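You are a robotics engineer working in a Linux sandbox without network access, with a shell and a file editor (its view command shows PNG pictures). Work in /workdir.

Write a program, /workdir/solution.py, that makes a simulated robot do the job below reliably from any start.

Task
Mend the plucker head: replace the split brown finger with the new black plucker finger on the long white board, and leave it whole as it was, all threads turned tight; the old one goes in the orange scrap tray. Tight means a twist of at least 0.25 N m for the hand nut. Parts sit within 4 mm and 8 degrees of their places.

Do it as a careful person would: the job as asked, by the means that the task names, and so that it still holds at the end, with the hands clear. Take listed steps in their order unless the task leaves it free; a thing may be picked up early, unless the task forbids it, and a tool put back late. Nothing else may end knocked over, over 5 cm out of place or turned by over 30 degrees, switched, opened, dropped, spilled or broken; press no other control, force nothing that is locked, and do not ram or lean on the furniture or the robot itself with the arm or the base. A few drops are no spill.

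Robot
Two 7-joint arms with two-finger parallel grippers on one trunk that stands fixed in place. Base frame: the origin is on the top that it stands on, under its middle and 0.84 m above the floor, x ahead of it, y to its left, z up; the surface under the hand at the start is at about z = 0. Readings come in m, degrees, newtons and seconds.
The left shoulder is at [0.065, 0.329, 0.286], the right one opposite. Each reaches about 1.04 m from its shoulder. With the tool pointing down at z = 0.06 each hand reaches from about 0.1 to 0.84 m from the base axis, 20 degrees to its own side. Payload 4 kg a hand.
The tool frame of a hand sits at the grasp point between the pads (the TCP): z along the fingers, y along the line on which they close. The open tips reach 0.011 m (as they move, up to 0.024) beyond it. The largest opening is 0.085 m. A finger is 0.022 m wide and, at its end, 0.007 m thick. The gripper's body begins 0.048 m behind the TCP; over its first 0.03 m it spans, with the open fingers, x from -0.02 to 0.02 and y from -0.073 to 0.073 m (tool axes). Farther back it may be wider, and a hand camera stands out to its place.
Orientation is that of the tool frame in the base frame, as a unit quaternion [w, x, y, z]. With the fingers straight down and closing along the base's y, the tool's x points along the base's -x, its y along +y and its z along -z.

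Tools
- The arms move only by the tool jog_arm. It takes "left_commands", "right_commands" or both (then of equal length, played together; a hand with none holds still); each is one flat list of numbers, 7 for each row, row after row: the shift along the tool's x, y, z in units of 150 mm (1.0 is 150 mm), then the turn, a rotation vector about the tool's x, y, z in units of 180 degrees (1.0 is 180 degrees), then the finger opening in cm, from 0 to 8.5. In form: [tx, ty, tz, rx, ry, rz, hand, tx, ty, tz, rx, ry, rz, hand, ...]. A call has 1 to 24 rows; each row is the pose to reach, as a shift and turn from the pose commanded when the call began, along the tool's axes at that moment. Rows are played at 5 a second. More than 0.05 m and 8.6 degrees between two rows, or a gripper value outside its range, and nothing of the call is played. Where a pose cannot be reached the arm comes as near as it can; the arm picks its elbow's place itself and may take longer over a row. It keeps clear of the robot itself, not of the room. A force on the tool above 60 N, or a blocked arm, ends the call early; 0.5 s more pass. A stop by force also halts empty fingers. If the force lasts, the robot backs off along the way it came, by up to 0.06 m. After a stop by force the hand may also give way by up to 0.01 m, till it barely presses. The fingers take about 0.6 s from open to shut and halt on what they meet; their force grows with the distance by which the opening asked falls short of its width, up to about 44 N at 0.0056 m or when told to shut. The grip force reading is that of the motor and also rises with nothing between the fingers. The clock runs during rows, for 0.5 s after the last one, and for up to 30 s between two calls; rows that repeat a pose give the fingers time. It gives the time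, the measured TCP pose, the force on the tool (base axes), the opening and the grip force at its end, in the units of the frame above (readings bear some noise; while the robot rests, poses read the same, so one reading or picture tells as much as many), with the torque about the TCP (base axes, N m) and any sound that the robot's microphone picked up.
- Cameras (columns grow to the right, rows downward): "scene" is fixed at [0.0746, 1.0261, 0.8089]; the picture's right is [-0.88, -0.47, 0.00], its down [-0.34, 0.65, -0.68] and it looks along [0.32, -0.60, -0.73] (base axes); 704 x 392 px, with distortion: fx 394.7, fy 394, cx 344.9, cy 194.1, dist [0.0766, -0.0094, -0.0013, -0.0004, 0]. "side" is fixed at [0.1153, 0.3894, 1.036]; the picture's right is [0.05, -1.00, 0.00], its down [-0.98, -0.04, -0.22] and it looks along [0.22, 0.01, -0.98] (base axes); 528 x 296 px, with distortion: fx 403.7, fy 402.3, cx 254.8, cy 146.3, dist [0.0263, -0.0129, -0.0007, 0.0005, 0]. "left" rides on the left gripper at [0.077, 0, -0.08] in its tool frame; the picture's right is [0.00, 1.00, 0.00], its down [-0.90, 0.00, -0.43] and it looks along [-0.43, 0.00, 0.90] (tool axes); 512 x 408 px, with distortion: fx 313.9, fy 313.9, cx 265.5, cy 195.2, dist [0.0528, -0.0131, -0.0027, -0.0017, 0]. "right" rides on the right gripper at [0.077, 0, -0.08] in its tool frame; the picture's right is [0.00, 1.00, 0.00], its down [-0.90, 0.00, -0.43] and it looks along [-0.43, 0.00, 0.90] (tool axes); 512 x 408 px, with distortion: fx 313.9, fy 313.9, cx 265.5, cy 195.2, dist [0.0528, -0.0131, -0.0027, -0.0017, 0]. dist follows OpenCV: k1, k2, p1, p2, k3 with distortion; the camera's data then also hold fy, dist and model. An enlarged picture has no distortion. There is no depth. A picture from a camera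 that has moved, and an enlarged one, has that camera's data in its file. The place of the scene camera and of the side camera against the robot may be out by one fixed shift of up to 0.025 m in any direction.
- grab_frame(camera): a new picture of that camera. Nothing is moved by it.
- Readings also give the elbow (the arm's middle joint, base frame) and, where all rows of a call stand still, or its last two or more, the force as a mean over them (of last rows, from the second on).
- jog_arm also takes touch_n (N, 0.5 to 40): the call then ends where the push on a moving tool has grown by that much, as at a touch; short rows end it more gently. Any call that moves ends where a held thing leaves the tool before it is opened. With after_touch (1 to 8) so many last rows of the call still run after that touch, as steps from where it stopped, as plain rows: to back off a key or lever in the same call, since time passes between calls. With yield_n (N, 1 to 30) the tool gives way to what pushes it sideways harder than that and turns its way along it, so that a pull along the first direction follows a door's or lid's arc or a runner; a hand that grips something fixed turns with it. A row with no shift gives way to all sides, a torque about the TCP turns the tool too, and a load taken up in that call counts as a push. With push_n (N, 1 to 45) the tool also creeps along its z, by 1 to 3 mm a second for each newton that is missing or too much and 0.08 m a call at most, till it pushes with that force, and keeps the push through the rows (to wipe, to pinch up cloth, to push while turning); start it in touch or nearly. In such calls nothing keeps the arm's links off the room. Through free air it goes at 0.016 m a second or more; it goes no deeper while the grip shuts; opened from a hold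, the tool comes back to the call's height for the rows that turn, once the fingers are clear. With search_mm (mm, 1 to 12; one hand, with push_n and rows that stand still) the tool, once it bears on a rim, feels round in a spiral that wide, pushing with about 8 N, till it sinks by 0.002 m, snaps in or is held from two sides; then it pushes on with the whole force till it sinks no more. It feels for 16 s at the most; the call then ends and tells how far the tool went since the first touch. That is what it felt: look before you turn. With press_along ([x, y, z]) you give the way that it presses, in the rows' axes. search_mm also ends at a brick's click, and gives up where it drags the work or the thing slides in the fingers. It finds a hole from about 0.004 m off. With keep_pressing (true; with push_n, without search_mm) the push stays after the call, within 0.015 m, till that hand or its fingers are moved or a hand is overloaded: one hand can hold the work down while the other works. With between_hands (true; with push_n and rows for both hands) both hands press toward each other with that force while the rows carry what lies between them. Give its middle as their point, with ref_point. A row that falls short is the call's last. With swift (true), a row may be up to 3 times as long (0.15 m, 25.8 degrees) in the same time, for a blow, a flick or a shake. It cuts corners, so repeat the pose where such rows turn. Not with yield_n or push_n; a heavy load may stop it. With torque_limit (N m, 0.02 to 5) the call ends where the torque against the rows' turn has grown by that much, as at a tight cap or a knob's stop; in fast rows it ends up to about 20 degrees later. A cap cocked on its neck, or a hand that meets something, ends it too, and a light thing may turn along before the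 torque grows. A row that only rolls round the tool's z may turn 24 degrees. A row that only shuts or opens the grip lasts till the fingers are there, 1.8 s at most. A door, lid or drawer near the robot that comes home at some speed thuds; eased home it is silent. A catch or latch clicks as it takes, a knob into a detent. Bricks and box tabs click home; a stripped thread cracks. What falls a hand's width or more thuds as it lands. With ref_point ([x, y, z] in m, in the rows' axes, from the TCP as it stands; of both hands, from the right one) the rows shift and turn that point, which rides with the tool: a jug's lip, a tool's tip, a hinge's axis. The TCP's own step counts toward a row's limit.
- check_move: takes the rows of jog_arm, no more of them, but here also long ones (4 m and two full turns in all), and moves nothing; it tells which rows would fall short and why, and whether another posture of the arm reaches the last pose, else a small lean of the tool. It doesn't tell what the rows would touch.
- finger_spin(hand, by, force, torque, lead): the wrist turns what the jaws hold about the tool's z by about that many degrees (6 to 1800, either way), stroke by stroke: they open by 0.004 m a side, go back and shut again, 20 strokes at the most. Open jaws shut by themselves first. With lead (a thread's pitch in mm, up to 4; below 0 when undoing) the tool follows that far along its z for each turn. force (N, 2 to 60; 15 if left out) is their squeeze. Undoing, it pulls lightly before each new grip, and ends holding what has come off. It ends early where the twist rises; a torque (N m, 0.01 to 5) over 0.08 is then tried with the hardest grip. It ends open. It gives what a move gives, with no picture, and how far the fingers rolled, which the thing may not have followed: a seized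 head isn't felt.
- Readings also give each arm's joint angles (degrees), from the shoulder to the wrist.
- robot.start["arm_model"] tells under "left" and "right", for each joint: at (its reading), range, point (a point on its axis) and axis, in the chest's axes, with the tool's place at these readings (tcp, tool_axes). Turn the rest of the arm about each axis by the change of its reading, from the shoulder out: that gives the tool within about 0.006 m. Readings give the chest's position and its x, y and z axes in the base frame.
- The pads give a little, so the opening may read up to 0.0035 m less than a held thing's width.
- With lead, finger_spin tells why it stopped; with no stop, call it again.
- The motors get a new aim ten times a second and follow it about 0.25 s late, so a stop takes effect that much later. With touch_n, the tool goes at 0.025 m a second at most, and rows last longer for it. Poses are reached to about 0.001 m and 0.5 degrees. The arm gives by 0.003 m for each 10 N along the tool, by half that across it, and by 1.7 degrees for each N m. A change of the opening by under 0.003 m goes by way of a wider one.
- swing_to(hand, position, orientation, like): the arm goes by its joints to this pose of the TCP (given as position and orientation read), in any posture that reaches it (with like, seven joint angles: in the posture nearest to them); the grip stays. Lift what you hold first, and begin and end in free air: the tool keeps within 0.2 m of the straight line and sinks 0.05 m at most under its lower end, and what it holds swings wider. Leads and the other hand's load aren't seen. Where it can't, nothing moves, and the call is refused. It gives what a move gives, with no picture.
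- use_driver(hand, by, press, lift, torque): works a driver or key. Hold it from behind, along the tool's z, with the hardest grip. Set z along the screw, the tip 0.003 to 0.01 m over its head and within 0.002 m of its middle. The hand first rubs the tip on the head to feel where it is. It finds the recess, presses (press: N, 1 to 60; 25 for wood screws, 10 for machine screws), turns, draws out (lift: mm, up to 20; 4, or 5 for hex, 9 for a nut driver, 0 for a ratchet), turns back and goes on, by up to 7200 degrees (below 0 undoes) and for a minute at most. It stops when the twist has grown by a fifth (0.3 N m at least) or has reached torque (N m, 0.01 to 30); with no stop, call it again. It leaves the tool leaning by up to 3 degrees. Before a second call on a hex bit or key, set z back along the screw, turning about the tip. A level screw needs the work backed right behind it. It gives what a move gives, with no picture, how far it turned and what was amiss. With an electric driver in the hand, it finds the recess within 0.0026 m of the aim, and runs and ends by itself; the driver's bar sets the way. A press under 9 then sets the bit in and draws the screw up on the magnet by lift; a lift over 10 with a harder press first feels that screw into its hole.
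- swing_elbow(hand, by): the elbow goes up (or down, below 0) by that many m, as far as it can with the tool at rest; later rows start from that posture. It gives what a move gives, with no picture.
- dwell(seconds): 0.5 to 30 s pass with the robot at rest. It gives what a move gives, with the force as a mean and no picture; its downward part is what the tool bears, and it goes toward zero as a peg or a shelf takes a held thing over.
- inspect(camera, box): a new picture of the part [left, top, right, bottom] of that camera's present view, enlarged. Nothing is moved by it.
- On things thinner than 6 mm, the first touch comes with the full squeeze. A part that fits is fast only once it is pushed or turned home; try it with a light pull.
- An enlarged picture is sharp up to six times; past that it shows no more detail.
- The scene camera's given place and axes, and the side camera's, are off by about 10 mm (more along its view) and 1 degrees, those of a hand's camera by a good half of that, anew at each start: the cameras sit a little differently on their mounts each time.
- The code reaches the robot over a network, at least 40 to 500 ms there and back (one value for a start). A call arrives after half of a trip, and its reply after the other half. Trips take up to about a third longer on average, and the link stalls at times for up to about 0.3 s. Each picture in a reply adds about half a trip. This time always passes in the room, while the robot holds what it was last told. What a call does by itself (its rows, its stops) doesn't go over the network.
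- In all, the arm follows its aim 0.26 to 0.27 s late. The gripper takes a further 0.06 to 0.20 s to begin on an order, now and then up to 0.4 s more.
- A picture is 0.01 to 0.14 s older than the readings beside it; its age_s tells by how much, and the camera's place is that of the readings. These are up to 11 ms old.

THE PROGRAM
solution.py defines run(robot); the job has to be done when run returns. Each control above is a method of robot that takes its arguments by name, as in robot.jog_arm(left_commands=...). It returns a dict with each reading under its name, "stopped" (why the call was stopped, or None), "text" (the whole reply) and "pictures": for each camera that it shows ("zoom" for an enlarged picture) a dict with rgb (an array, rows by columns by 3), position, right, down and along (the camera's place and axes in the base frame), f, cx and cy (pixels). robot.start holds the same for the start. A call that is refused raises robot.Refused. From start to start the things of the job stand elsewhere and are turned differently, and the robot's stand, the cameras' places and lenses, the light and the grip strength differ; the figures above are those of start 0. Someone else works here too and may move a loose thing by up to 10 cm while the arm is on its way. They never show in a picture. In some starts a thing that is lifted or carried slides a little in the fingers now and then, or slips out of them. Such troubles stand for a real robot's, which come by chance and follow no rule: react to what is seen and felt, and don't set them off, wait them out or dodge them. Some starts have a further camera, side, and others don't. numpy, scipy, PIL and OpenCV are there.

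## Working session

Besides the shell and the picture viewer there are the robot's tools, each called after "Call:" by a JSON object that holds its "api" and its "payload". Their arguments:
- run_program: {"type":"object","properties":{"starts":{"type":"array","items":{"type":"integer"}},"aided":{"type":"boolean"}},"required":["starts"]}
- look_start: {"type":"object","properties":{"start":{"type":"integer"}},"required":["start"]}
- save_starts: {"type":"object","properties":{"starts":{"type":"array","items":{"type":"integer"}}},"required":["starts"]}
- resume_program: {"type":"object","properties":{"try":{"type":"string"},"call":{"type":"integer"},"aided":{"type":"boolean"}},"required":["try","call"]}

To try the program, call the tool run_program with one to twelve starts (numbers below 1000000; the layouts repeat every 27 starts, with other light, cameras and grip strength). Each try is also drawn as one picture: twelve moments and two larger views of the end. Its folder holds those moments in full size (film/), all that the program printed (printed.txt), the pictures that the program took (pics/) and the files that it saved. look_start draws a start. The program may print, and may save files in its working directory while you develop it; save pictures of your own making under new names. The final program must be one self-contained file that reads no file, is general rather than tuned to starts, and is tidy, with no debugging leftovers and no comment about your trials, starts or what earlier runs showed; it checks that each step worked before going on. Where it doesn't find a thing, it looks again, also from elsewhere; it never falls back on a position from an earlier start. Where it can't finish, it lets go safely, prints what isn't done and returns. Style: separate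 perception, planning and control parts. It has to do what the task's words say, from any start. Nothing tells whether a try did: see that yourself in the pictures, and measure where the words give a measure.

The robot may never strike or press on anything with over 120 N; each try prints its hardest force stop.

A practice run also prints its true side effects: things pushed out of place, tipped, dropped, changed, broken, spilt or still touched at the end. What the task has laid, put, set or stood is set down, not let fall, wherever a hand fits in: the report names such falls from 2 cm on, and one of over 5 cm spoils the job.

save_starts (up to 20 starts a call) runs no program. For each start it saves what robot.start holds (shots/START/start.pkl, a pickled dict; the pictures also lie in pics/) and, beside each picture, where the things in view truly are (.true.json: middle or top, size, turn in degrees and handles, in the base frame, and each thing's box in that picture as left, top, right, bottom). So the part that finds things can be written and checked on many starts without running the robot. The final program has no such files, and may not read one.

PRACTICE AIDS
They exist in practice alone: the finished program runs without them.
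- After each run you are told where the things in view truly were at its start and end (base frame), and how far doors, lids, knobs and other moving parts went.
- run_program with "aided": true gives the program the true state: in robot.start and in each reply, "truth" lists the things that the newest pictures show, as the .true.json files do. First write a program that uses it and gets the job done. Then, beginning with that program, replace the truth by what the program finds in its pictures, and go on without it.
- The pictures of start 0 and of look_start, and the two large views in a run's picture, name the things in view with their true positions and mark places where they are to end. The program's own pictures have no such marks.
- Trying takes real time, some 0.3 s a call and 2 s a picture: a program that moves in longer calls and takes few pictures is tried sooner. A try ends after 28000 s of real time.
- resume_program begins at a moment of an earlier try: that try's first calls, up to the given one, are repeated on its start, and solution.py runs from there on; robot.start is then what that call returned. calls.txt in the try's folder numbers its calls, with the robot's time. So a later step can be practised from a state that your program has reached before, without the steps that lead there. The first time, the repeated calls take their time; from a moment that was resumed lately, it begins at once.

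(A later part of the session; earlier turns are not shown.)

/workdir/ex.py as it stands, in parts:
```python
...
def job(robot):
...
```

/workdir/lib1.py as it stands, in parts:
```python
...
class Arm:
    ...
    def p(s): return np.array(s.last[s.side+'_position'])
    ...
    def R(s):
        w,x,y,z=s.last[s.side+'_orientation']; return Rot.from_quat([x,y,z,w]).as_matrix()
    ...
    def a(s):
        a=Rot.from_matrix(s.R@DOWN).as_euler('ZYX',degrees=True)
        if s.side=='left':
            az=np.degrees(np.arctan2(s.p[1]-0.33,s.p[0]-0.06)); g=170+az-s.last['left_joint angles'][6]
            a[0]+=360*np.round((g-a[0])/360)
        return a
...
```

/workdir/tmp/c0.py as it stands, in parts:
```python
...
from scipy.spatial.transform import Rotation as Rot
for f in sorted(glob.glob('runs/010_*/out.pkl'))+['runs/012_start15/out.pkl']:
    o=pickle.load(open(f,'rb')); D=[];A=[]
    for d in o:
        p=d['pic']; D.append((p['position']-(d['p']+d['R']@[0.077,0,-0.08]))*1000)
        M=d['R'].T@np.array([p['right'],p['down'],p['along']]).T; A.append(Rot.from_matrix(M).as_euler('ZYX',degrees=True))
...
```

```bash
cd /workdir && cat > src/a_base.py <<'E'
"""Mend the plucker head: swap its split brown finger for the new black one.

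The left arm does the work and sees with its hand camera. The program looks over the bench,
picks the next step from what it sees, does it and looks again, so that a part that slipped
or was moved is simply found anew. Sections: geometry, perception, planning, control, job.
Lengths are in metres and angles in degrees unless a name says otherwise.
"""
from dataclasses import dataclass, field
from itertools import product

import cv2
import numpy as np
from scipy.ndimage import map_coordinates
from scipy.optimize import least_squares
from scipy.spatial.transform import Rotation

# ======================================================================================
# Geometry: poses, and the shapes of the parts and of the hand
# ======================================================================================

UP = np.array([0.0, 0.0, 1.0])


def rotation(vector):
    """Matrix of a rotation vector."""
    return cv2.Rodrigues(np.radians(np.asarray(vector, float)))[0]


def rotation_vector(matrix):
    return Rotation.from_matrix(matrix).as_rotvec(degrees=True)


def heading(angle):
    """Level unit vector at this angle from the x axis."""
    return np.array([np.cos(np.radians(angle)), np.sin(np.radians(angle)), 0.0])


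def bearing(vector):
    return np.degrees(np.arctan2(vector[1], vector[0]))


def wrap(angle, period=360.0):
    return (angle + period / 2) % period - period / 2


def level_distance(a, b):
    return np.hypot(a[0] - b[0], a[1] - b[1])


@dataclass
class Pose:
    """A place and a rotation. A part's own z is its axis, pointing to its top."""
    p: np.ndarray = field(default_factory=lambda: np.zeros(3))
    R: np.ndarray = field(default_factory=lambda: np.eye(3))

    def __matmul__(self, other):
        return Pose(self.apply(other.p), self.R @ other.R)

    def apply(self, points):
        return np.asarray(points) @ self.R.T + self.p

    def inverse(self):
        return Pose(-self.R.T @ self.p, self.R.T)

    def nudged(self, change):
        """Shifted by change[:3] and turned about its own place by change[3:]."""
        return Pose(self.p + change[:3], rotation(change[3:]) @ self.R)

    def tipped(self, tilt, towards):
        return Pose(self.p, rotation(tilt * heading(towards + 90)) @ self.R)

    @property
    def axis(self):
        return self.R[:, 2]

    @property
    def tilt(self):
        return np.degrees(np.arccos(np.clip(self.R[2, 2], -1, 1)))

    @property
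    def spin(self):
        return bearing(self.R[:, 0])


def circle(radius, z, centre=(0, 0), count=24):
    angle = np.linspace(0, 2 * np.pi, count, endpoint=False)
    return np.c_[centre[0] + radius * np.cos(angle), centre[1] + radius * np.sin(angle), np.full(count, z)]


class Shape:
    """A turned part: convex sections (z0, r0, z1, r1) along its axis, with optional holes."""

    def __init__(self, name, colour, sections, holes=(), copies=((0, 0),)):
        self.name, self.colour, self.sections, self.holes = name, colour, sections, holes
        self.pieces = [np.vstack([circle(r, z, centre, 64 if r > 0.05 else 24) for z, r in ((z0, r0), (z1, r1))])
                       for centre in copies for z0, r0, z1, r1 in sections]
        self.points = np.vstack(self.pieces)
        self.foot, self.top = sections[0][0], sections[-1][2]
        self.radius = max(max(r0, r1) for _, r0, _, r1 in sections)

    def lowest(self, pose):
        return pose.apply(self.points)[:, 2].min()

    def resting(self, pose, height):
        """The pose, raised or lowered till the part just touches this height."""
        return Pose(pose.p + UP * (height - self.lowest(pose)), pose.R)


# Heights on the head are counted from the hub's underside, which is the hub's origin.
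SOCKETS = [0.068 * heading(45 * k)[:2] for k in range(8)]
HUB_RADIUS, HUB_TOP, STUD_TOP = 0.095, 0.029, 0.093
FINGER_SEAT, PLATE_SEAT, NUT_SEAT = 0.050, 0.055, 0.086
THREAD_PITCH, THREAD_LENGTH = 0.0015, 0.009

FINGER_SECTIONS = [(-0.035, 0.0085, -0.021, 0.0085), (-0.021, 0.013, -0.015, 0.013), (-0.015, 0.0095, 0.035, 0.006)]
NEW = Shape("new finger", "black", FINGER_SECTIONS)
OLD = Shape("split finger", "brown", FINGER_SECTIONS)
NUT = Shape("hand nut", "red", [(-0.011, 0.0203, 0.011, 0.0203)])
PLATE = Shape("finger plate", "blue", [(-0.020, 0.092, -0.016, 0.092), (-0.016, 0.017, 0.020, 0.017)],
              holes=[circle(0.0105, -0.018, socket) for socket in SOCKETS])
CROWN = Shape("ring of fingers", "finger",
              [(z0 + FINGER_SEAT, r0, z1 + FINGER_SEAT, r1) for z0, r0, z1, r1 in FINGER_SECTIONS[1:]], copies=SOCKETS)


def tip_reach(width):
    """How far the jaws reach beyond the TCP at this opening."""
    return np.interp(width, [0.016, 0.03, 0.04, 0.06, 0.085], [0.024, 0.0233, 0.0223, 0.0187, 0.011])


def jaw_pieces(width):
    """Convex pieces of both jaws in the tool frame, each as the corners of two rectangles."""
    half, tip = width / 2, tip_reach(width)
    lofts = [((tip, 0.011, half, half + 0.0075), (tip - 0.038, 0.011, half, half + 0.0075)),
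             ((tip - 0.010, 0.009, half, half + 0.013), (tip - 0.046, 0.014, half + 0.002, half + 0.022)),
             ((tip - 0.040, 0.018, half + 0.002, half + 0.032), (-0.062, 0.020, 0.004, min(0.073, half + 0.056)))]
    return [np.array([(sx * x, side * y, z) for z, x, *ys in loft for y in ys for sx in (-1, 1)])
            for loft in lofts for side in (-1, 1)]
E
cat > src/b_view.py <<'E'


# ======================================================================================
# Perception: colour classes, outlines, and fitting the parts' shapes to them
# ======================================================================================

def colour_classes(rgb):
    """Masks of the colours in the job, after balancing the picture on its white surfaces."""
    image = cv2.GaussianBlur(rgb.astype(np.float32), (0, 0), 0.8)
    high, low = image.max(2), image.min(2)
    pale = (low > 0.7 * high) & (high > 0.5 * np.percentile(high, 90))
    unclipped = pale & (high < 245)
    cast = np.median(image[unclipped], 0) if unclipped.sum() > 500 else np.ones(3)
    white = np.percentile(high[pale], 70) if pale.sum() > 500 else 200.0
    image = image * (cast.mean() / cast / white).astype(np.float32)
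    hue, _, value = cv2.split(cv2.cvtColor(image, cv2.COLOR_RGB2HSV))
    strength = (value - image.min(2)) / (value + 0.05)
    classes = {"blue": (np.abs(hue - 218) < 22) & (strength > 0.27),
               "red": (np.abs(wrap(hue)) < 12) & (strength > 0.24),
               "orange": (np.abs(hue - 24) < 11) & (strength > 0.45),
               "brown": (np.abs(hue - 33) < 15) & (strength > 0.22) & (value < 0.85)}
    classes["black"] = (value < 0.36) & ~(classes["blue"] | classes["red"] | classes["brown"])
    classes["finger"] = classes["black"] | classes["brown"]
    return image, classes


class View:
    """One picture of the hand camera, free of distortion, with the tool's pose at that time."""

    def __init__(self, picture, tool, width, mount):
        self.K = np.array([[picture["f"], 0, picture["cx"]], [0, picture.get("fy", picture["f"]), picture["cy"]], [0, 0, 1]])
        rgb = np.ascontiguousarray(picture["rgb"])
        self.size = rgb.shape[:2]
        if "dist" in picture:
            rgb = cv2.undistort(rgb, self.K, np.array(picture["dist"]))
        self.image, self.classes = colour_classes(rgb)
        self.tool, self.width, self.camera = tool, width, tool @ mount
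        self._edges = {}

    def project(self, points):
        local = (points - self.camera.p) @ self.camera.R
        return local[..., :2] / np.maximum(local[..., 2:], 0.01) * np.diag(self.K)[:2] + self.K[:2, 2]

    def on_plane(self, pixel, height):
        """Where the pixel's ray meets the level plane at this height."""
        ray = self.camera.R @ np.linalg.solve(self.K, [*pixel, 1.0])
        return self.camera.p + ray * (height - self.camera.p[2]) / min(ray[2], -1e-3)

    def outline(self, points):
        pixels = self.project(points)
        return pixels[cv2.convexHull(pixels.astype(np.float32), returnPoints=False)[:, 0]]

    def paint(self, pieces, grow=0):
        """Mask of the pixels that these convex pieces cover."""
        mask = np.zeros(self.size, np.uint8)
        for piece in pieces:
            cv2.fillConvexPoly(mask, np.round(self.outline(piece) * 8).astype(np.int32), 1, cv2.LINE_8, 3)
        return grown(mask, grow)

    def silhouette(self, shape, pose, grow=0):
        mask = self.paint([pose.apply(piece) for piece in shape.pieces])
        return grown(mask & ~self.paint([pose.apply(hole) for hole in shape.holes]), grow)

    def hidden(self, shape, pose, others):
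        """Pixels that say nothing about the shape: jaws, and things before it or of its colour."""
        mask = self.paint([self.tool.apply(piece) for piece in jaw_pieces(self.width)])
        for other, place in others:
            nearer = np.linalg.norm(place.p - self.camera.p) < np.linalg.norm(pose.p - self.camera.p)
            if (other.colour == shape.colour or nearer) and other is not PLATE:
                mask |= self.silhouette(other, place)
        return grown(mask, round(self.K[0, 0] / 130))

    def edges(self, colour):
        """Border pixels of a colour class, each moved to where the picture changes most."""
        if colour not in self._edges:
            mask = cv2.medianBlur(self.classes[colour].astype(np.uint8), 3)
            rows, columns = np.nonzero((mask - cv2.erode(mask, np.ones((3, 3), np.uint8)))[5:-5, 5:-5])
            rows, columns = rows + 5, columns + 5
            slope = np.array(np.gradient(cv2.GaussianBlur(mask.astype(np.float32), (0, 0), 1.5)))[:, rows, columns]
            normal = -slope / (np.linalg.norm(slope, axis=0) + 1e-9)
            steps = np.arange(-2.5, 3.6, 0.5)
            line = np.array([rows, columns])[:, :, None] + normal[:, :, None] * steps
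            profile = np.stack([map_coordinates(self.image[..., c], line, order=1) for c in range(3)], -1)
            change = np.linalg.norm(profile[:, 2:] - profile[:, :-2], axis=-1) ** 4 + 1e-12
            offset = change @ steps[1:-1] / change.sum(1)
            self._edges[colour] = (np.array([rows, columns]) + normal * offset)[::-1].T
        return self._edges[colour]

    def gaps(self, shape, pose, pixels):
        """Signed distance in pixels from the shape's silhouette, negative inside it."""
        def gap(points):
            corners = self.outline(pose.apply(points))
            side = np.roll(corners, -1, 0) - corners
            normal = side[:, ::-1] * [1, -1] / np.linalg.norm(side, axis=1, keepdims=True)
            return (pixels @ normal.T - (normal * corners).sum(1)).max(1)
        solid = np.min([gap(piece) for piece in shape.pieces], 0)
        return np.max([solid] + [-gap(hole) for hole in shape.holes], 0)

    def edges_near(self, shape, pose, hidden, gate, most=160):
        pixels = self.edges(shape.colour)
        pixels = pixels[~hidden[tuple(np.round(pixels[:, ::-1]).astype(int).T)]]
        pixels = pixels[np.abs(self.gaps(shape, pose, pixels)) < gate]
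        return pixels[np.linspace(0, len(pixels) - 1, min(most, len(pixels))).astype(int)]

    def match(self, shape, pose, others=()):
        """How well the shape explains the picture (1 at best), and how much of it is in sight."""
        inside = self.silhouette(shape, pose)
        visible, colour = ~self.hidden(shape, pose, others), self.classes[shape.colour]
        rim = grown(inside, 5) & ~grown(inside, 2) & visible
        area = max(cv2.contourArea(self.outline(pose.apply(shape.points)).astype(np.float32)), 1)
        inside = inside & visible
        if inside.sum() < 30 or not rim.any():
            return 0.0, 0.0
        return colour[inside].mean() - colour[rim].mean(), inside.sum() / area


def grown(mask, pixels):
    kernel = cv2.getStructuringElement(cv2.MORPH_ELLIPSE, (2 * pixels + 1,) * 2)
    return cv2.dilate(mask.astype(np.uint8), kernel).astype(bool)


def softened(gaps, scale):
    """Residuals whose squares grow only slowly beyond the scale, so that stray edges count little."""
    return np.sign(gaps) * scale * np.sqrt(np.log1p((gaps / scale) ** 2))


def fit_pose(shape, guess, views, spread, others=(), gates=(16, 6, 3)):
    """The pose near the guess whose silhouettes lie on the colour edges in all the views.

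    spread says how far each of the three shifts and three turns is expected to be off.
    """
    change, spread = np.zeros(6), np.asarray(spread, float)
    hidden = [view.hidden(shape, guess, others) for view in views]
    for gate in gates:
        seen = [(view, view.edges_near(shape, guess.nudged(change * spread), mask, gate))
                for view, mask in zip(views, hidden)]

        def residuals(x):
            pose = guess.nudged(x * spread)
            return np.concatenate([x] + [softened(view.gaps(shape, pose, pixels), gate / 4) / (gate / 3)
                                         for view, pixels in seen if len(pixels)])
        change = least_squares(residuals, change, diff_step=None, max_nfev=12, ftol=1e-3).x
    return guess.nudged(change * spread)


def calibrate(views, mount, sightings):
    """Fit the camera's mount and the places of upright things to views from several sides.

    sightings holds (shape, pose) pairs; returns the mount and the improved poses.
    """
    spread = np.r_[[0.006] * 3, [0.6] * 3, [0.02, 0.02, 0.02, 0, 0, 0] * len(sightings)]

    def state(x):
        change = (x * spread).reshape(-1, 6)
        for view in views:
            view.camera = view.tool @ mount.nudged(change[0])
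        return mount.nudged(change[0]), [pose.nudged(c) for (_, pose), c in zip(sightings, change[1:])]

    x = np.zeros(len(spread))
    for gate in (30, 12, 5, 3):
        poses = state(x)[1]
        seen = [(view, k, view.edges_near(shape, poses[k], view.hidden(shape, poses[k], ()), gate))
                for view in views for k, (shape, _) in enumerate(sightings)]

        def residuals(x):
            poses = state(x)[1]
            return np.concatenate([x] + [softened(view.gaps(sightings[k][0], poses[k], pixels), gate / 4) / (gate / 3)
                                         for view, k, pixels in seen if len(pixels)])
        x = least_squares(residuals, x, max_nfev=12, ftol=1e-3).x
    return state(x)
E
cat > dev.py <<'E'
import pickle,glob,sys,time
for f in sorted(glob.glob('/workdir/src/[a-z]_*.py')): exec(compile(open(f).read(),f,'exec'))
np.set_printoptions(suppress=True,precision=2,linewidth=200)
s_,c_=np.sin(np.radians(25.5)),np.cos(np.radians(25.5))
MOUNT0=Pose(np.array([0.077,0,-0.08]),np.array([[0,1,0],[-c_,0,-s_],[-s_,0,c_]]).T)
def mkview(d,mount=MOUNT0,key='pic'):
    return View(d[key],Pose(d['p'],d['R']),d.get('w',0.085),mount)
def draw(v,items,scale=1):
    im=np.clip(v.image*200,0,255).astype(np.uint8); im=cv2.resize(im,None,fx=scale,fy=scale,interpolation=cv2.INTER_CUBIC)
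    for pieces,col in items:
        for pc in pieces: cv2.polylines(im,[np.round(((v.outline(pc)+0.5)*scale-0.5)*8).astype(np.int32)],True,col,1,cv2.LINE_AA,3)
    return im
def pcs(shape,pose): return [pose.apply(p) for p in list(shape.pieces)+list(shape.holes)]
def classimg(v):
    im=np.full((*v.size,3),200,np.uint8)
    for k,c in dict(black=(0,0,0),blue=(0,0,255),red=(255,0,0),brown=(120,80,0),orange=(255,160,0)).items(): im[v.classes[k]]=c
    im[v.classes['brown']&v.classes['orange']]=(200,0,200)
    return im
def sheet(ims,c,name='tmp/a.png'):
    ims=[cv2.resize(i,ims[0].shape[1::-1]) for i in ims]
    while len(ims)%c: ims.append(ims[0]*0)
    cv2.imwrite(name,np.vstack([np.hstack(ims[i:i+c]) for i in range(0,len(ims),c)])[:,:,::-1])
E
cat > tmp/c1.py <<'E'
exec(open('dev.py').read())
ims=[]; M={}
PL0=Shape('p','blue',PLATE.sections)
for f in sorted(glob.glob('runs/010_*/out.pkl')):
    o=pickle.load(open(f,'rb')); t=time.time()
    V=[mkview(d) for d in o[:6]]
    m,(pl,nut)=calibrate(V,MOUNT0,[(PL0,Pose(np.array([.375,.325,.066]))),(NUT,Pose(np.array([.375,.325,.1])))])
    off=np.mean([d['pic']['position']-(d['p']+d['R']@MOUNT0.p) for d in o],0)
    rms=[np.median(np.abs(v.gaps(PL0,pl,v.edges_near(PL0,pl,v.hidden(PL0,pl,()),3)))) for v in V]
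    print(f[5:17],(m.p-MOUNT0.p)*1000,rotation_vector(m.R@MOUNT0.R.T),'plate',(pl.p-[.37,.33,.069])*1000,'nut',(nut.p-[.37,.33,.1])*1000,'off',off*1000,np.array(rms),round(time.time()-t,1))
    M[f]=m
    v=V[2]; ims+= [draw(v,[(pcs(PL0,pl),(0,255,0)),(pcs(NUT,nut),(0,255,0)),(pcs(CROWN,Pose(np.array([pl.p[0],pl.p[1],pl.p[2]-0.055]),rotation([0,0,22.5]))),(255,255,0)),([v.tool.apply(p) for p in jaw_pieces(v.width)],(255,0,255))]),classimg(v)]
pickle.dump({k:(m.p,m.R) for k,m in M.items()},open('tmp/mounts.pkl','wb'))
sheet(ims,4)
E
python3 tmp/c1.py
```

```text
010_start0/o [ 2.68  3.   -6.86] [-0.28 -0.41  0.23] plate [0.03 0.15 1.36] nut [-0.04 -0.01  1.88] off [ 0.52 -0.93  0.37] [0.37 0.5  0.12 0.25 0.3  0.19] 0.9
010_start1/o [  4.34   3.4  -12.14] [ 0.24 -0.38  0.15] plate [0.12 0.02 0.86] nut [0.05 0.02 1.14] off [ 0.21 -0.92  0.41] [0.09 0.21 0.11 0.13 0.26 0.15] 0.9
010_start13/ [ 0.99 -0.22  3.27] [ 0.1   0.54 -0.32] plate [-0.04 -0.08  1.22] nut [-0.16  0.05  1.68] off [ 0.14 -0.88  0.41] [0.25 0.18 0.47 0.13 0.24 0.18] 1.0
010_start2/o [-2.92 -3.39  1.51] [ 0.64 -0.09  0.39] plate [ 0.08 -0.09  0.04] nut [ 0.06 -0.38  0.31] off [-0.26  0.97  0.43] [0.25 0.49 0.12 0.13 0.38 0.25] 0.9
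010_start3/o [-0.78 -1.02  3.58] [-0.11 -0.36  0.21] plate [ 0.01 -0.22  0.4 ] nut [0.   0.   0.74] off [1.   0.07 0.26] [0.18 0.37 0.44 0.47 0.21 0.21] 0.9
010_start5/o [ 1.73  4.7  -1.29] [ 0.11 -0.13 -0.68] plate [ 0.13  0.05 -0.54] nut [ 0.05  0.01 -0.19] off [-0.73 -0.48  0.34] [0.21 0.2  0.37 0.13 0.18 0.14] 1.0
010_start7/o [-5.44 -1.28  4.33] [-0.29  0.37  0.48] plate [-0.07 -0.2   1.37] nut [-0.27 -0.05  2.19] off [0.33 0.93 0.49] [0.29 0.15 0.51 0.23 0.25 0.38] 0.9
010_start9/o [ 1.13  3.   -6.97] [ 0.   -0.41  1.05] plate [ 0.14 -0.12  0.82] nut [-0.26 -0.51  1.34] off [-0.87 -0.14  0.3 ] [0.19 0.19 0.51 0.47 0.27 0.16] 0.8
```

View /workdir/tmp/a.png

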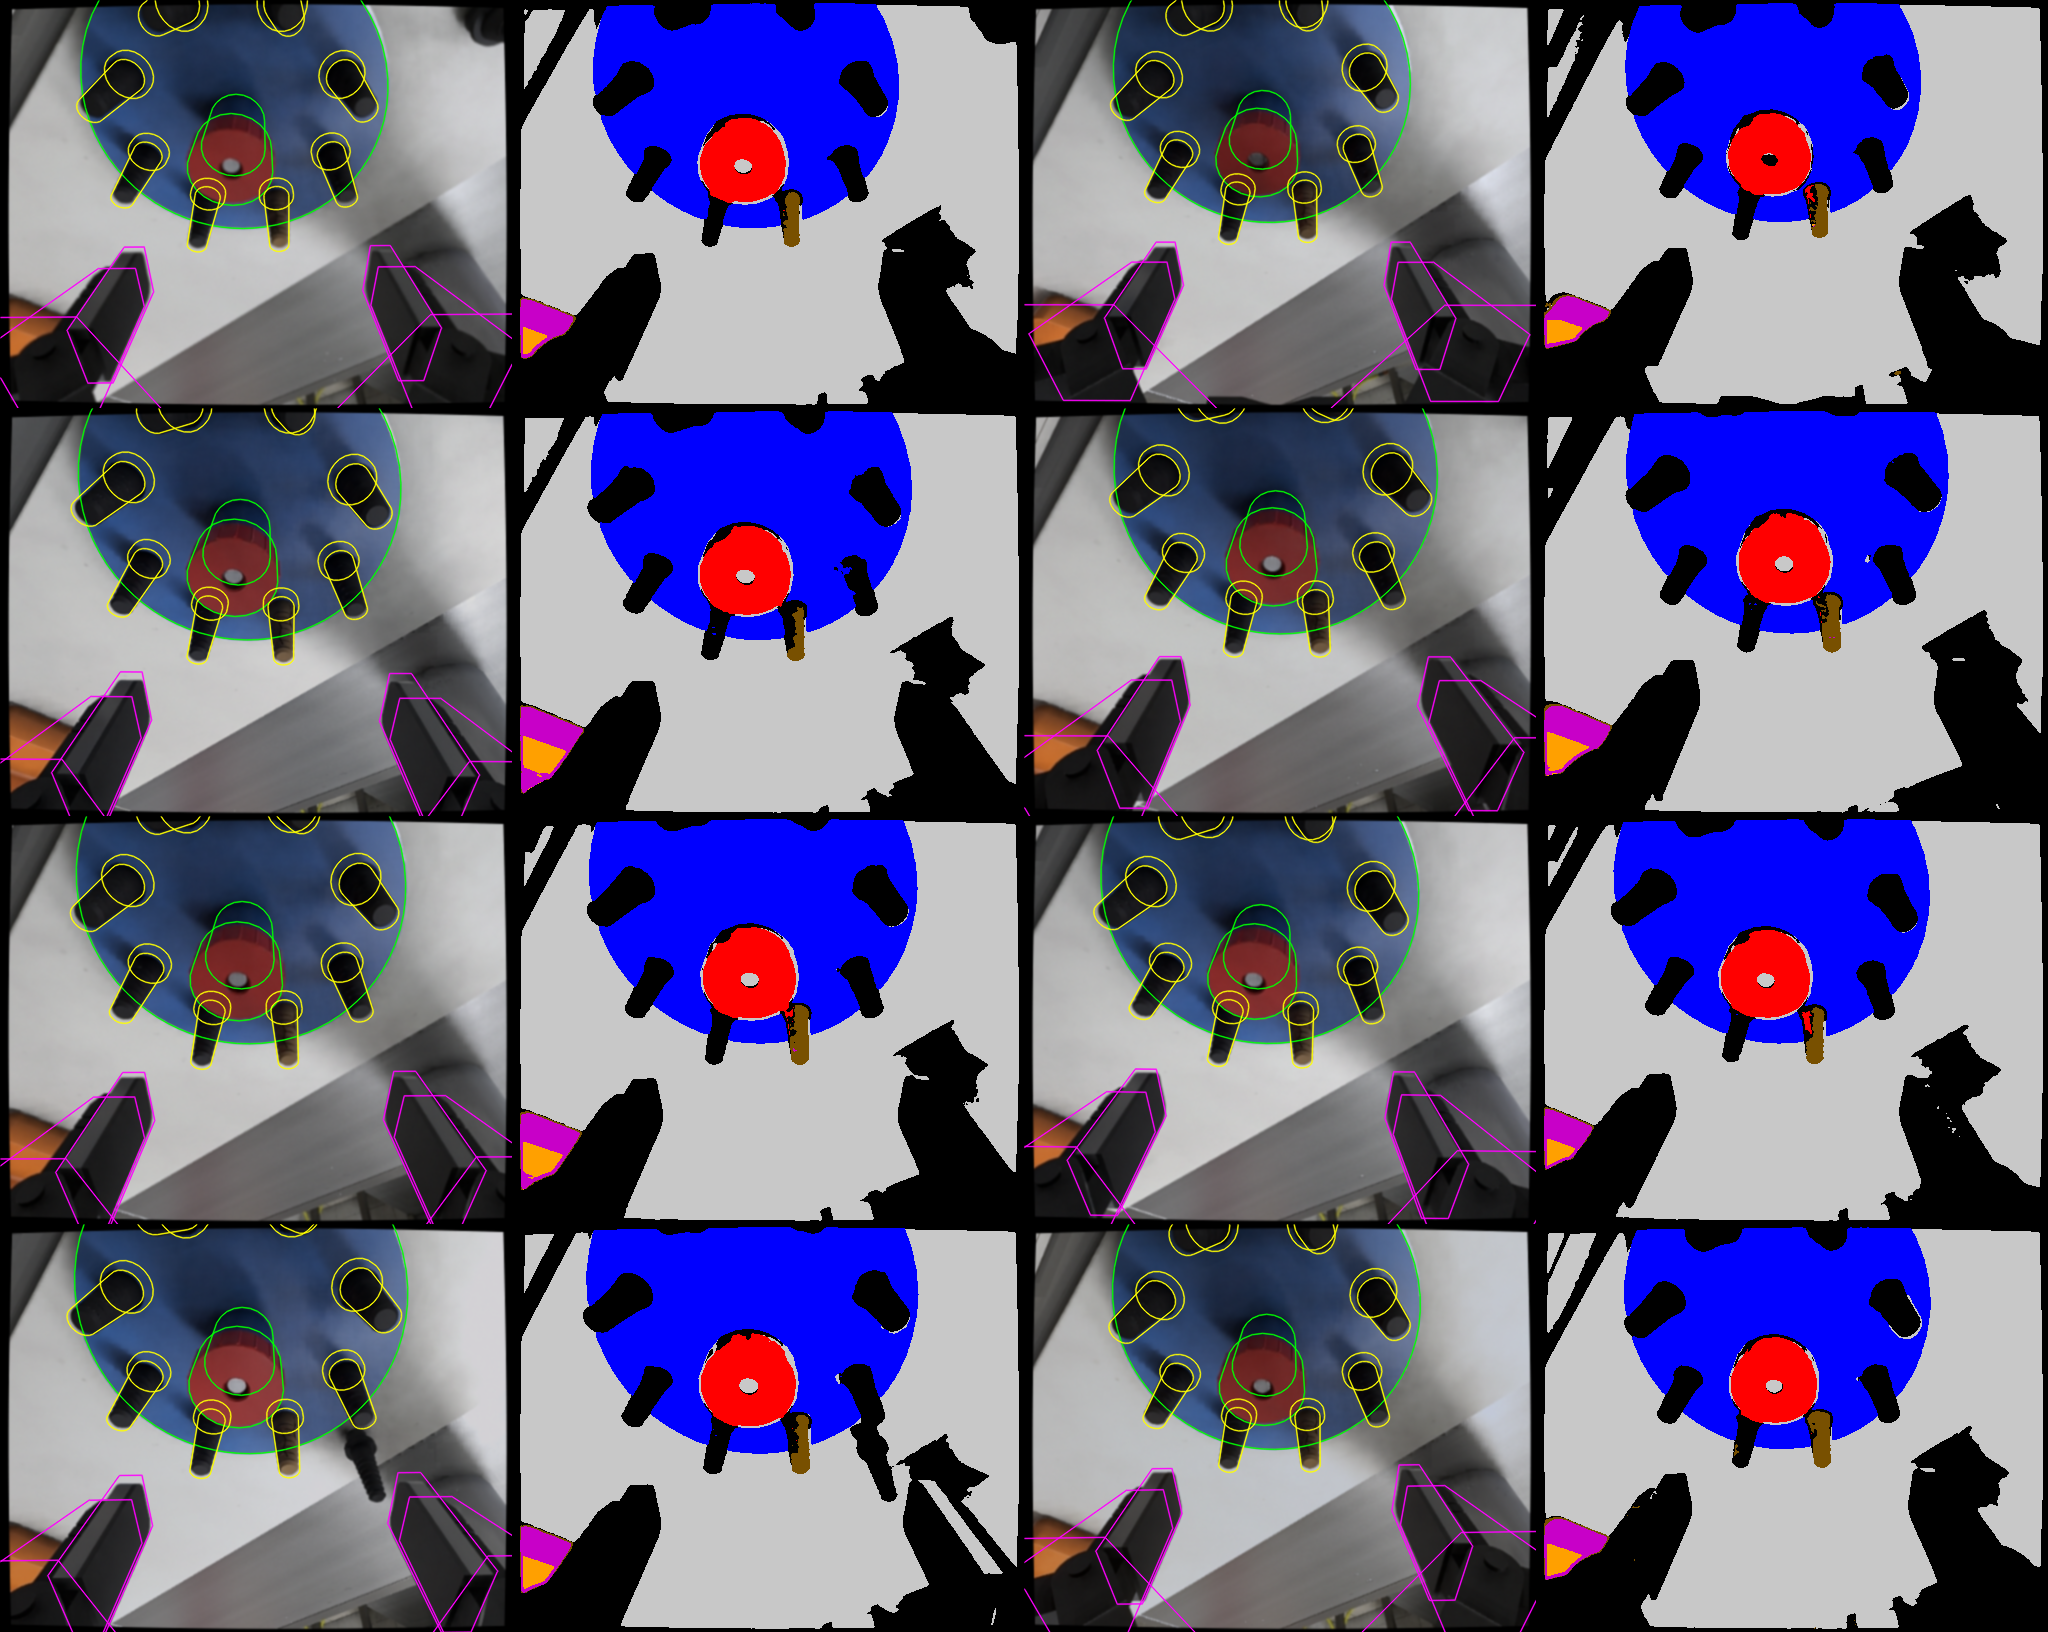

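```bash
cd /workdir && cat > tmp/c2.py <<'E'
exec(open('dev.py').read())
M={k:Pose(*v) for k,v in pickle.load(open('tmp/mounts.pkl','rb')).items()}
PL0=Shape('p','blue',PLATE.sections)
f='runs/012_start15/out.pkl'; o=pickle.load(open(f,'rb'))
V=[mkview(o[i]) for i in (0,1,2,3,5)]
m,_=calibrate(V[:3]+V[4:],MOUNT0,[(PL0,Pose(np.array([.37,.33,.069])))]); print((m.p-MOUNT0.p)*1000,_[0].p*1000); M[f]=m
def stat(name,v,mask):
    px=v.image[mask]
    if len(px)<10: return
    h,s,val=cv2.cvtColor(px[None],cv2.COLOR_RGB2HSV)[0].T; st=(val-px.min(1))/(val+0.05)
    if name=='nut': h=wrap(h)
    print(f'{name:8s} hue',np.percentile(h,[5,25,50,75,95]).round(),'str',np.percentile(st,[5,25,50,75,95]),'val',np.percentile(val,[5,25,50,75,95]))
er=lambda m: cv2.erode(m.astype(np.uint8),np.ones((3,3))).astype(bool)
CONE=Shape('c','x',[(0.0,0.0085,0.035,0.006)])
for f in M:
    o=pickle.load(open(f,'rb')); print(f)
    for i in ((3,) if '010' in f else (10,11,12,14)):
        v=mkview(o[i],M[f])
        for t in o[i]['truth']:
            if 'centre' not in t: continue
            P=Pose(np.array(t['centre']))
            if t['name']=='split brown finger': stat('brown',v,er(v.silhouette(CONE,P)))
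            if t['name']=='hand nut': stat('nut',v,er(v.silhouette(NUT,P)))
        stat('black',v,er(v.silhouette(CONE,Pose(np.array([0.396,0.267,0.064])))|v.silhouette(CONE,Pose(np.array([0.396,0.393,0.064])))))
    v=mkview(o[0 if '010' in f else 14],M[f]); stat('tray',v,er(v.classes['orange']))
ims=[]
o=pickle.load(open('runs/012_start15/out.pkl','rb'))
for i,k in ((1,'pic'),(5,'pic'),(14,'pic'),(12,'pic'),(12,'zoom'),(18,'zoom'),(3,'zoom'),(10,'pic')):
    v=mkview(o[i],m,k); it=[([v.tool.apply(p) for p in jaw_pieces(v.width)],(255,0,255))]
    for t in o[i]['truth']:
        sh={'split brown finger':OLD,'black plucker finger':NEW,'hand nut':NUT}.get(t['name'])
        if sh and k=='pic': it.append((pcs(sh,Pose(np.array(t['centre']))),(0,255,0)))
    ims+=[draw(v,it),classimg(v)]
sheet(ims,4)
E
python3 tmp/c2.py
```

```text
[ 3.71  5.08 -3.58] [369.97 330.42  73.66]
runs/010_start0/out.pkl
nut      hue [-26.  -1.  -0.   0.   1.] str [0.18 0.44 0.49 0.52 0.55] val [0.39 0.57 0.62 0.68 0.74]
brown    hue [ 17.  24.  29.  32. 245.] str [0.07 0.2  0.29 0.33 0.37] val [0.09 0.15 0.25 0.42 0.57]
black    hue [212. 223. 232. 248. 339.] str [0.02 0.04 0.07 0.1  0.34] val [0.05 0.07 0.12 0.21 0.33]
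tray     hue [20. 24. 24. 25. 26.] str [0.62 0.68 0.74 0.74 0.76] val [0.42 0.68 0.86 0.93 0.96]
runs/010_start1/out.pkl
nut      hue [-25.  -1.  -1.   0.   1.] str [0.23 0.46 0.5  0.53 0.56] val [0.35 0.52 0.56 0.62 0.65]
brown    hue [12. 17. 24. 30. 32.] str [0.13 0.34 0.38 0.43 0.47] val [0.15 0.18 0.26 0.42 0.54]
black    hue [218. 224. 236. 269. 327.] str [0.03 0.05 0.07 0.11 0.35] val [0.05 0.07 0.11 0.21 0.32]
tray     hue [21. 23. 24. 25. 25.] str [0.61 0.69 0.73 0.74 0.75] val [0.42 0.7  0.87 0.94 0.97]
runs/010_start13/out.pkl
nut      hue [-35.  -3.  -2.  -1.  -0.] str [0.21 0.43 0.48 0.52 0.54] val [0.32 0.53 0.6  0.68 0.73]
brown    hue [ 11.  19.  27.  31. 251.] str [0.11 0.22 0.27 0.32 0.36] val [0.12 0.15 0.23 0.4  0.55]
black    hue [218. 226. 234. 252. 298.] str [0.06 0.07 0.1  0.13 0.37] val [0.05 0.07 0.11 0.2  0.26]
tray     hue [20. 23. 24. 25. 26.] str [0.6  0.66 0.7  0.72 0.73] val [0.41 0.66 0.87 0.95 0.98]
runs/010_start2/out.pkl
nut      hue [-17.  -1.  -1.  -0.   0.] str [0.25 0.43 0.48 0.52 0.54] val [0.4  0.52 0.58 0.64 0.7 ]
brown    hue [12. 22. 28. 31. 32.] str [0.1  0.29 0.33 0.37 0.39] val [0.13 0.16 0.25 0.48 0.62]
black    hue [219. 232. 249. 288. 341.] str [0.03 0.05 0.07 0.11 0.38] val [0.05 0.07 0.12 0.2  0.41]
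tray     hue [20. 23. 24. 25. 26.] str [0.62 0.69 0.73 0.74 0.74] val [0.38 0.63 0.83 0.89 0.92]
runs/010_start3/out.pkl
nut      hue [-21.  -1.  -1.  -0.   1.] str [0.28 0.47 0.52 0.55 0.57] val [0.4  0.58 0.62 0.68 0.73]
brown    hue [14. 22. 27. 30. 32.] str [0.1  0.31 0.36 0.39 0.43] val [0.14 0.17 0.29 0.47 0.6 ]
black    hue [218. 227. 245. 266. 327.] str [0.04 0.05 0.07 0.1  0.36] val [0.04 0.07 0.12 0.21 0.34]
tray     hue [21. 23. 24. 25. 25.] str [0.63 0.69 0.73 0.74 0.75] val [0.39 0.66 0.84 0.91 0.94]
runs/010_start5/out.pkl
nut      hue [-22.  -1.  -1.  -0.   0.] str [0.27 0.45 0.5  0.53 0.55] val [0.38 0.58 0.64 0.7  0.76]
brown    hue [ 16.  21.  26.  30. 249.] str [0.09 0.28 0.32 0.36 0.39] val [0.14 0.17 0.29 0.51 0.68]
black    hue [220. 227. 242. 262. 302.] str [0.04 0.06 0.08 0.13 0.4 ] val [0.05 0.07 0.13 0.21 0.42]
tray     hue [21. 23. 24. 25. 25.] str [0.61 0.68 0.72 0.73 0.74] val [0.41 0.69 0.88 0.95 0.98]
runs/010_start7/out.pkl
nut      hue [-46.  -2.  -1.  -1.  -0.] str [0.27 0.44 0.49 0.53 0.55] val [0.33 0.56 0.64 0.71 0.78]
brown    hue [14. 22. 28. 31. 32.] str [0.13 0.27 0.32 0.36 0.38] val [0.12 0.15 0.23 0.4  0.58]
black    hue [218. 225. 234. 249. 314.] str [0.04 0.06 0.09 0.12 0.43] val [0.04 0.06 0.11 0.19 0.31]
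tray     hue [20. 23. 24. 25. 25.] str [0.6  0.68 0.73 0.73 0.74] val [0.4  0.67 0.88 0.96 0.99]
runs/010_start9/out.pkl
nut      hue [-21.   2.   2.   3.   3.] str [0.26 0.44 0.5  0.54 0.57] val [0.38 0.59 0.65 0.73 0.79]
brown    hue [22. 26. 29. 32. 33.] str [0.2  0.31 0.34 0.39 0.42] val [0.15 0.18 0.26 0.46 0.61]
black    hue [  5.  21. 220. 323. 355.] str [0.01 0.02 0.05 0.08 0.32] val [0.06 0.09 0.13 0.21 0.33]
tray     hue [20. 24. 25. 26. 27.] str [0.62 0.69 0.73 0.74 0.75] val [0.41 0.68 0.86 0.92 0.94]
runs/012_start15/out.pkl
nut      hue [-3. -3. -2.  2. 35.] str [0.05 0.44 0.45 0.47 0.52] val [0.24 0.38 0.89 0.93 0.94]
brown    hue [18. 26. 30. 31. 32.] str [0.11 0.2  0.27 0.31 0.36] val [0.16 0.18 0.27 0.4  0.58]
black    hue [208. 220. 226. 231. 243.] str [0.05 0.07 0.08 0.09 0.1 ] val [0.06 0.09 0.12 0.2  0.24]
nut      hue [ 0.  0.  0. 49. 90.] str [0.   0.   0.   0.   0.02] val [0.   0.   0.   0.01 0.3 ]
brown    hue [25. 30. 32. 33. 34.] str [0.17 0.29 0.32 0.35 0.36] val [0.14 0.17 0.28 0.36 0.53]
black    hue [209. 220. 226. 232. 244.] str [0.05 0.06 0.07 0.08 0.1 ] val [0.1  0.12 0.14 0.15 0.17]
nut      hue [-2. -0.  2.  4. 48.] str [0.   0.05 0.42 0.48 0.53] val [0.   0.24 0.39 0.64 0.98]
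brown    hue [ 22.  31.  33.  35. 318.] str [0.01 0.16 0.31 0.35 0.37] val [0.02 0.06 0.11 0.16 0.66]
black    hue [212. 221. 227. 232. 241.] str [0.05 0.06 0.06 0.07 0.08] val [0.1  0.13 0.16 0.17 0.19]
brown    hue [22. 24. 26. 30. 34.] str [0.35 0.4  0.45 0.51 0.59] val [0.21 0.26 0.3  0.39 0.69]
tray     hue [16. 17. 19. 21. 24.] str [0.46 0.49 0.66 0.76 0.82] val [0.23 0.39 0.65 0.83 0.98]
```

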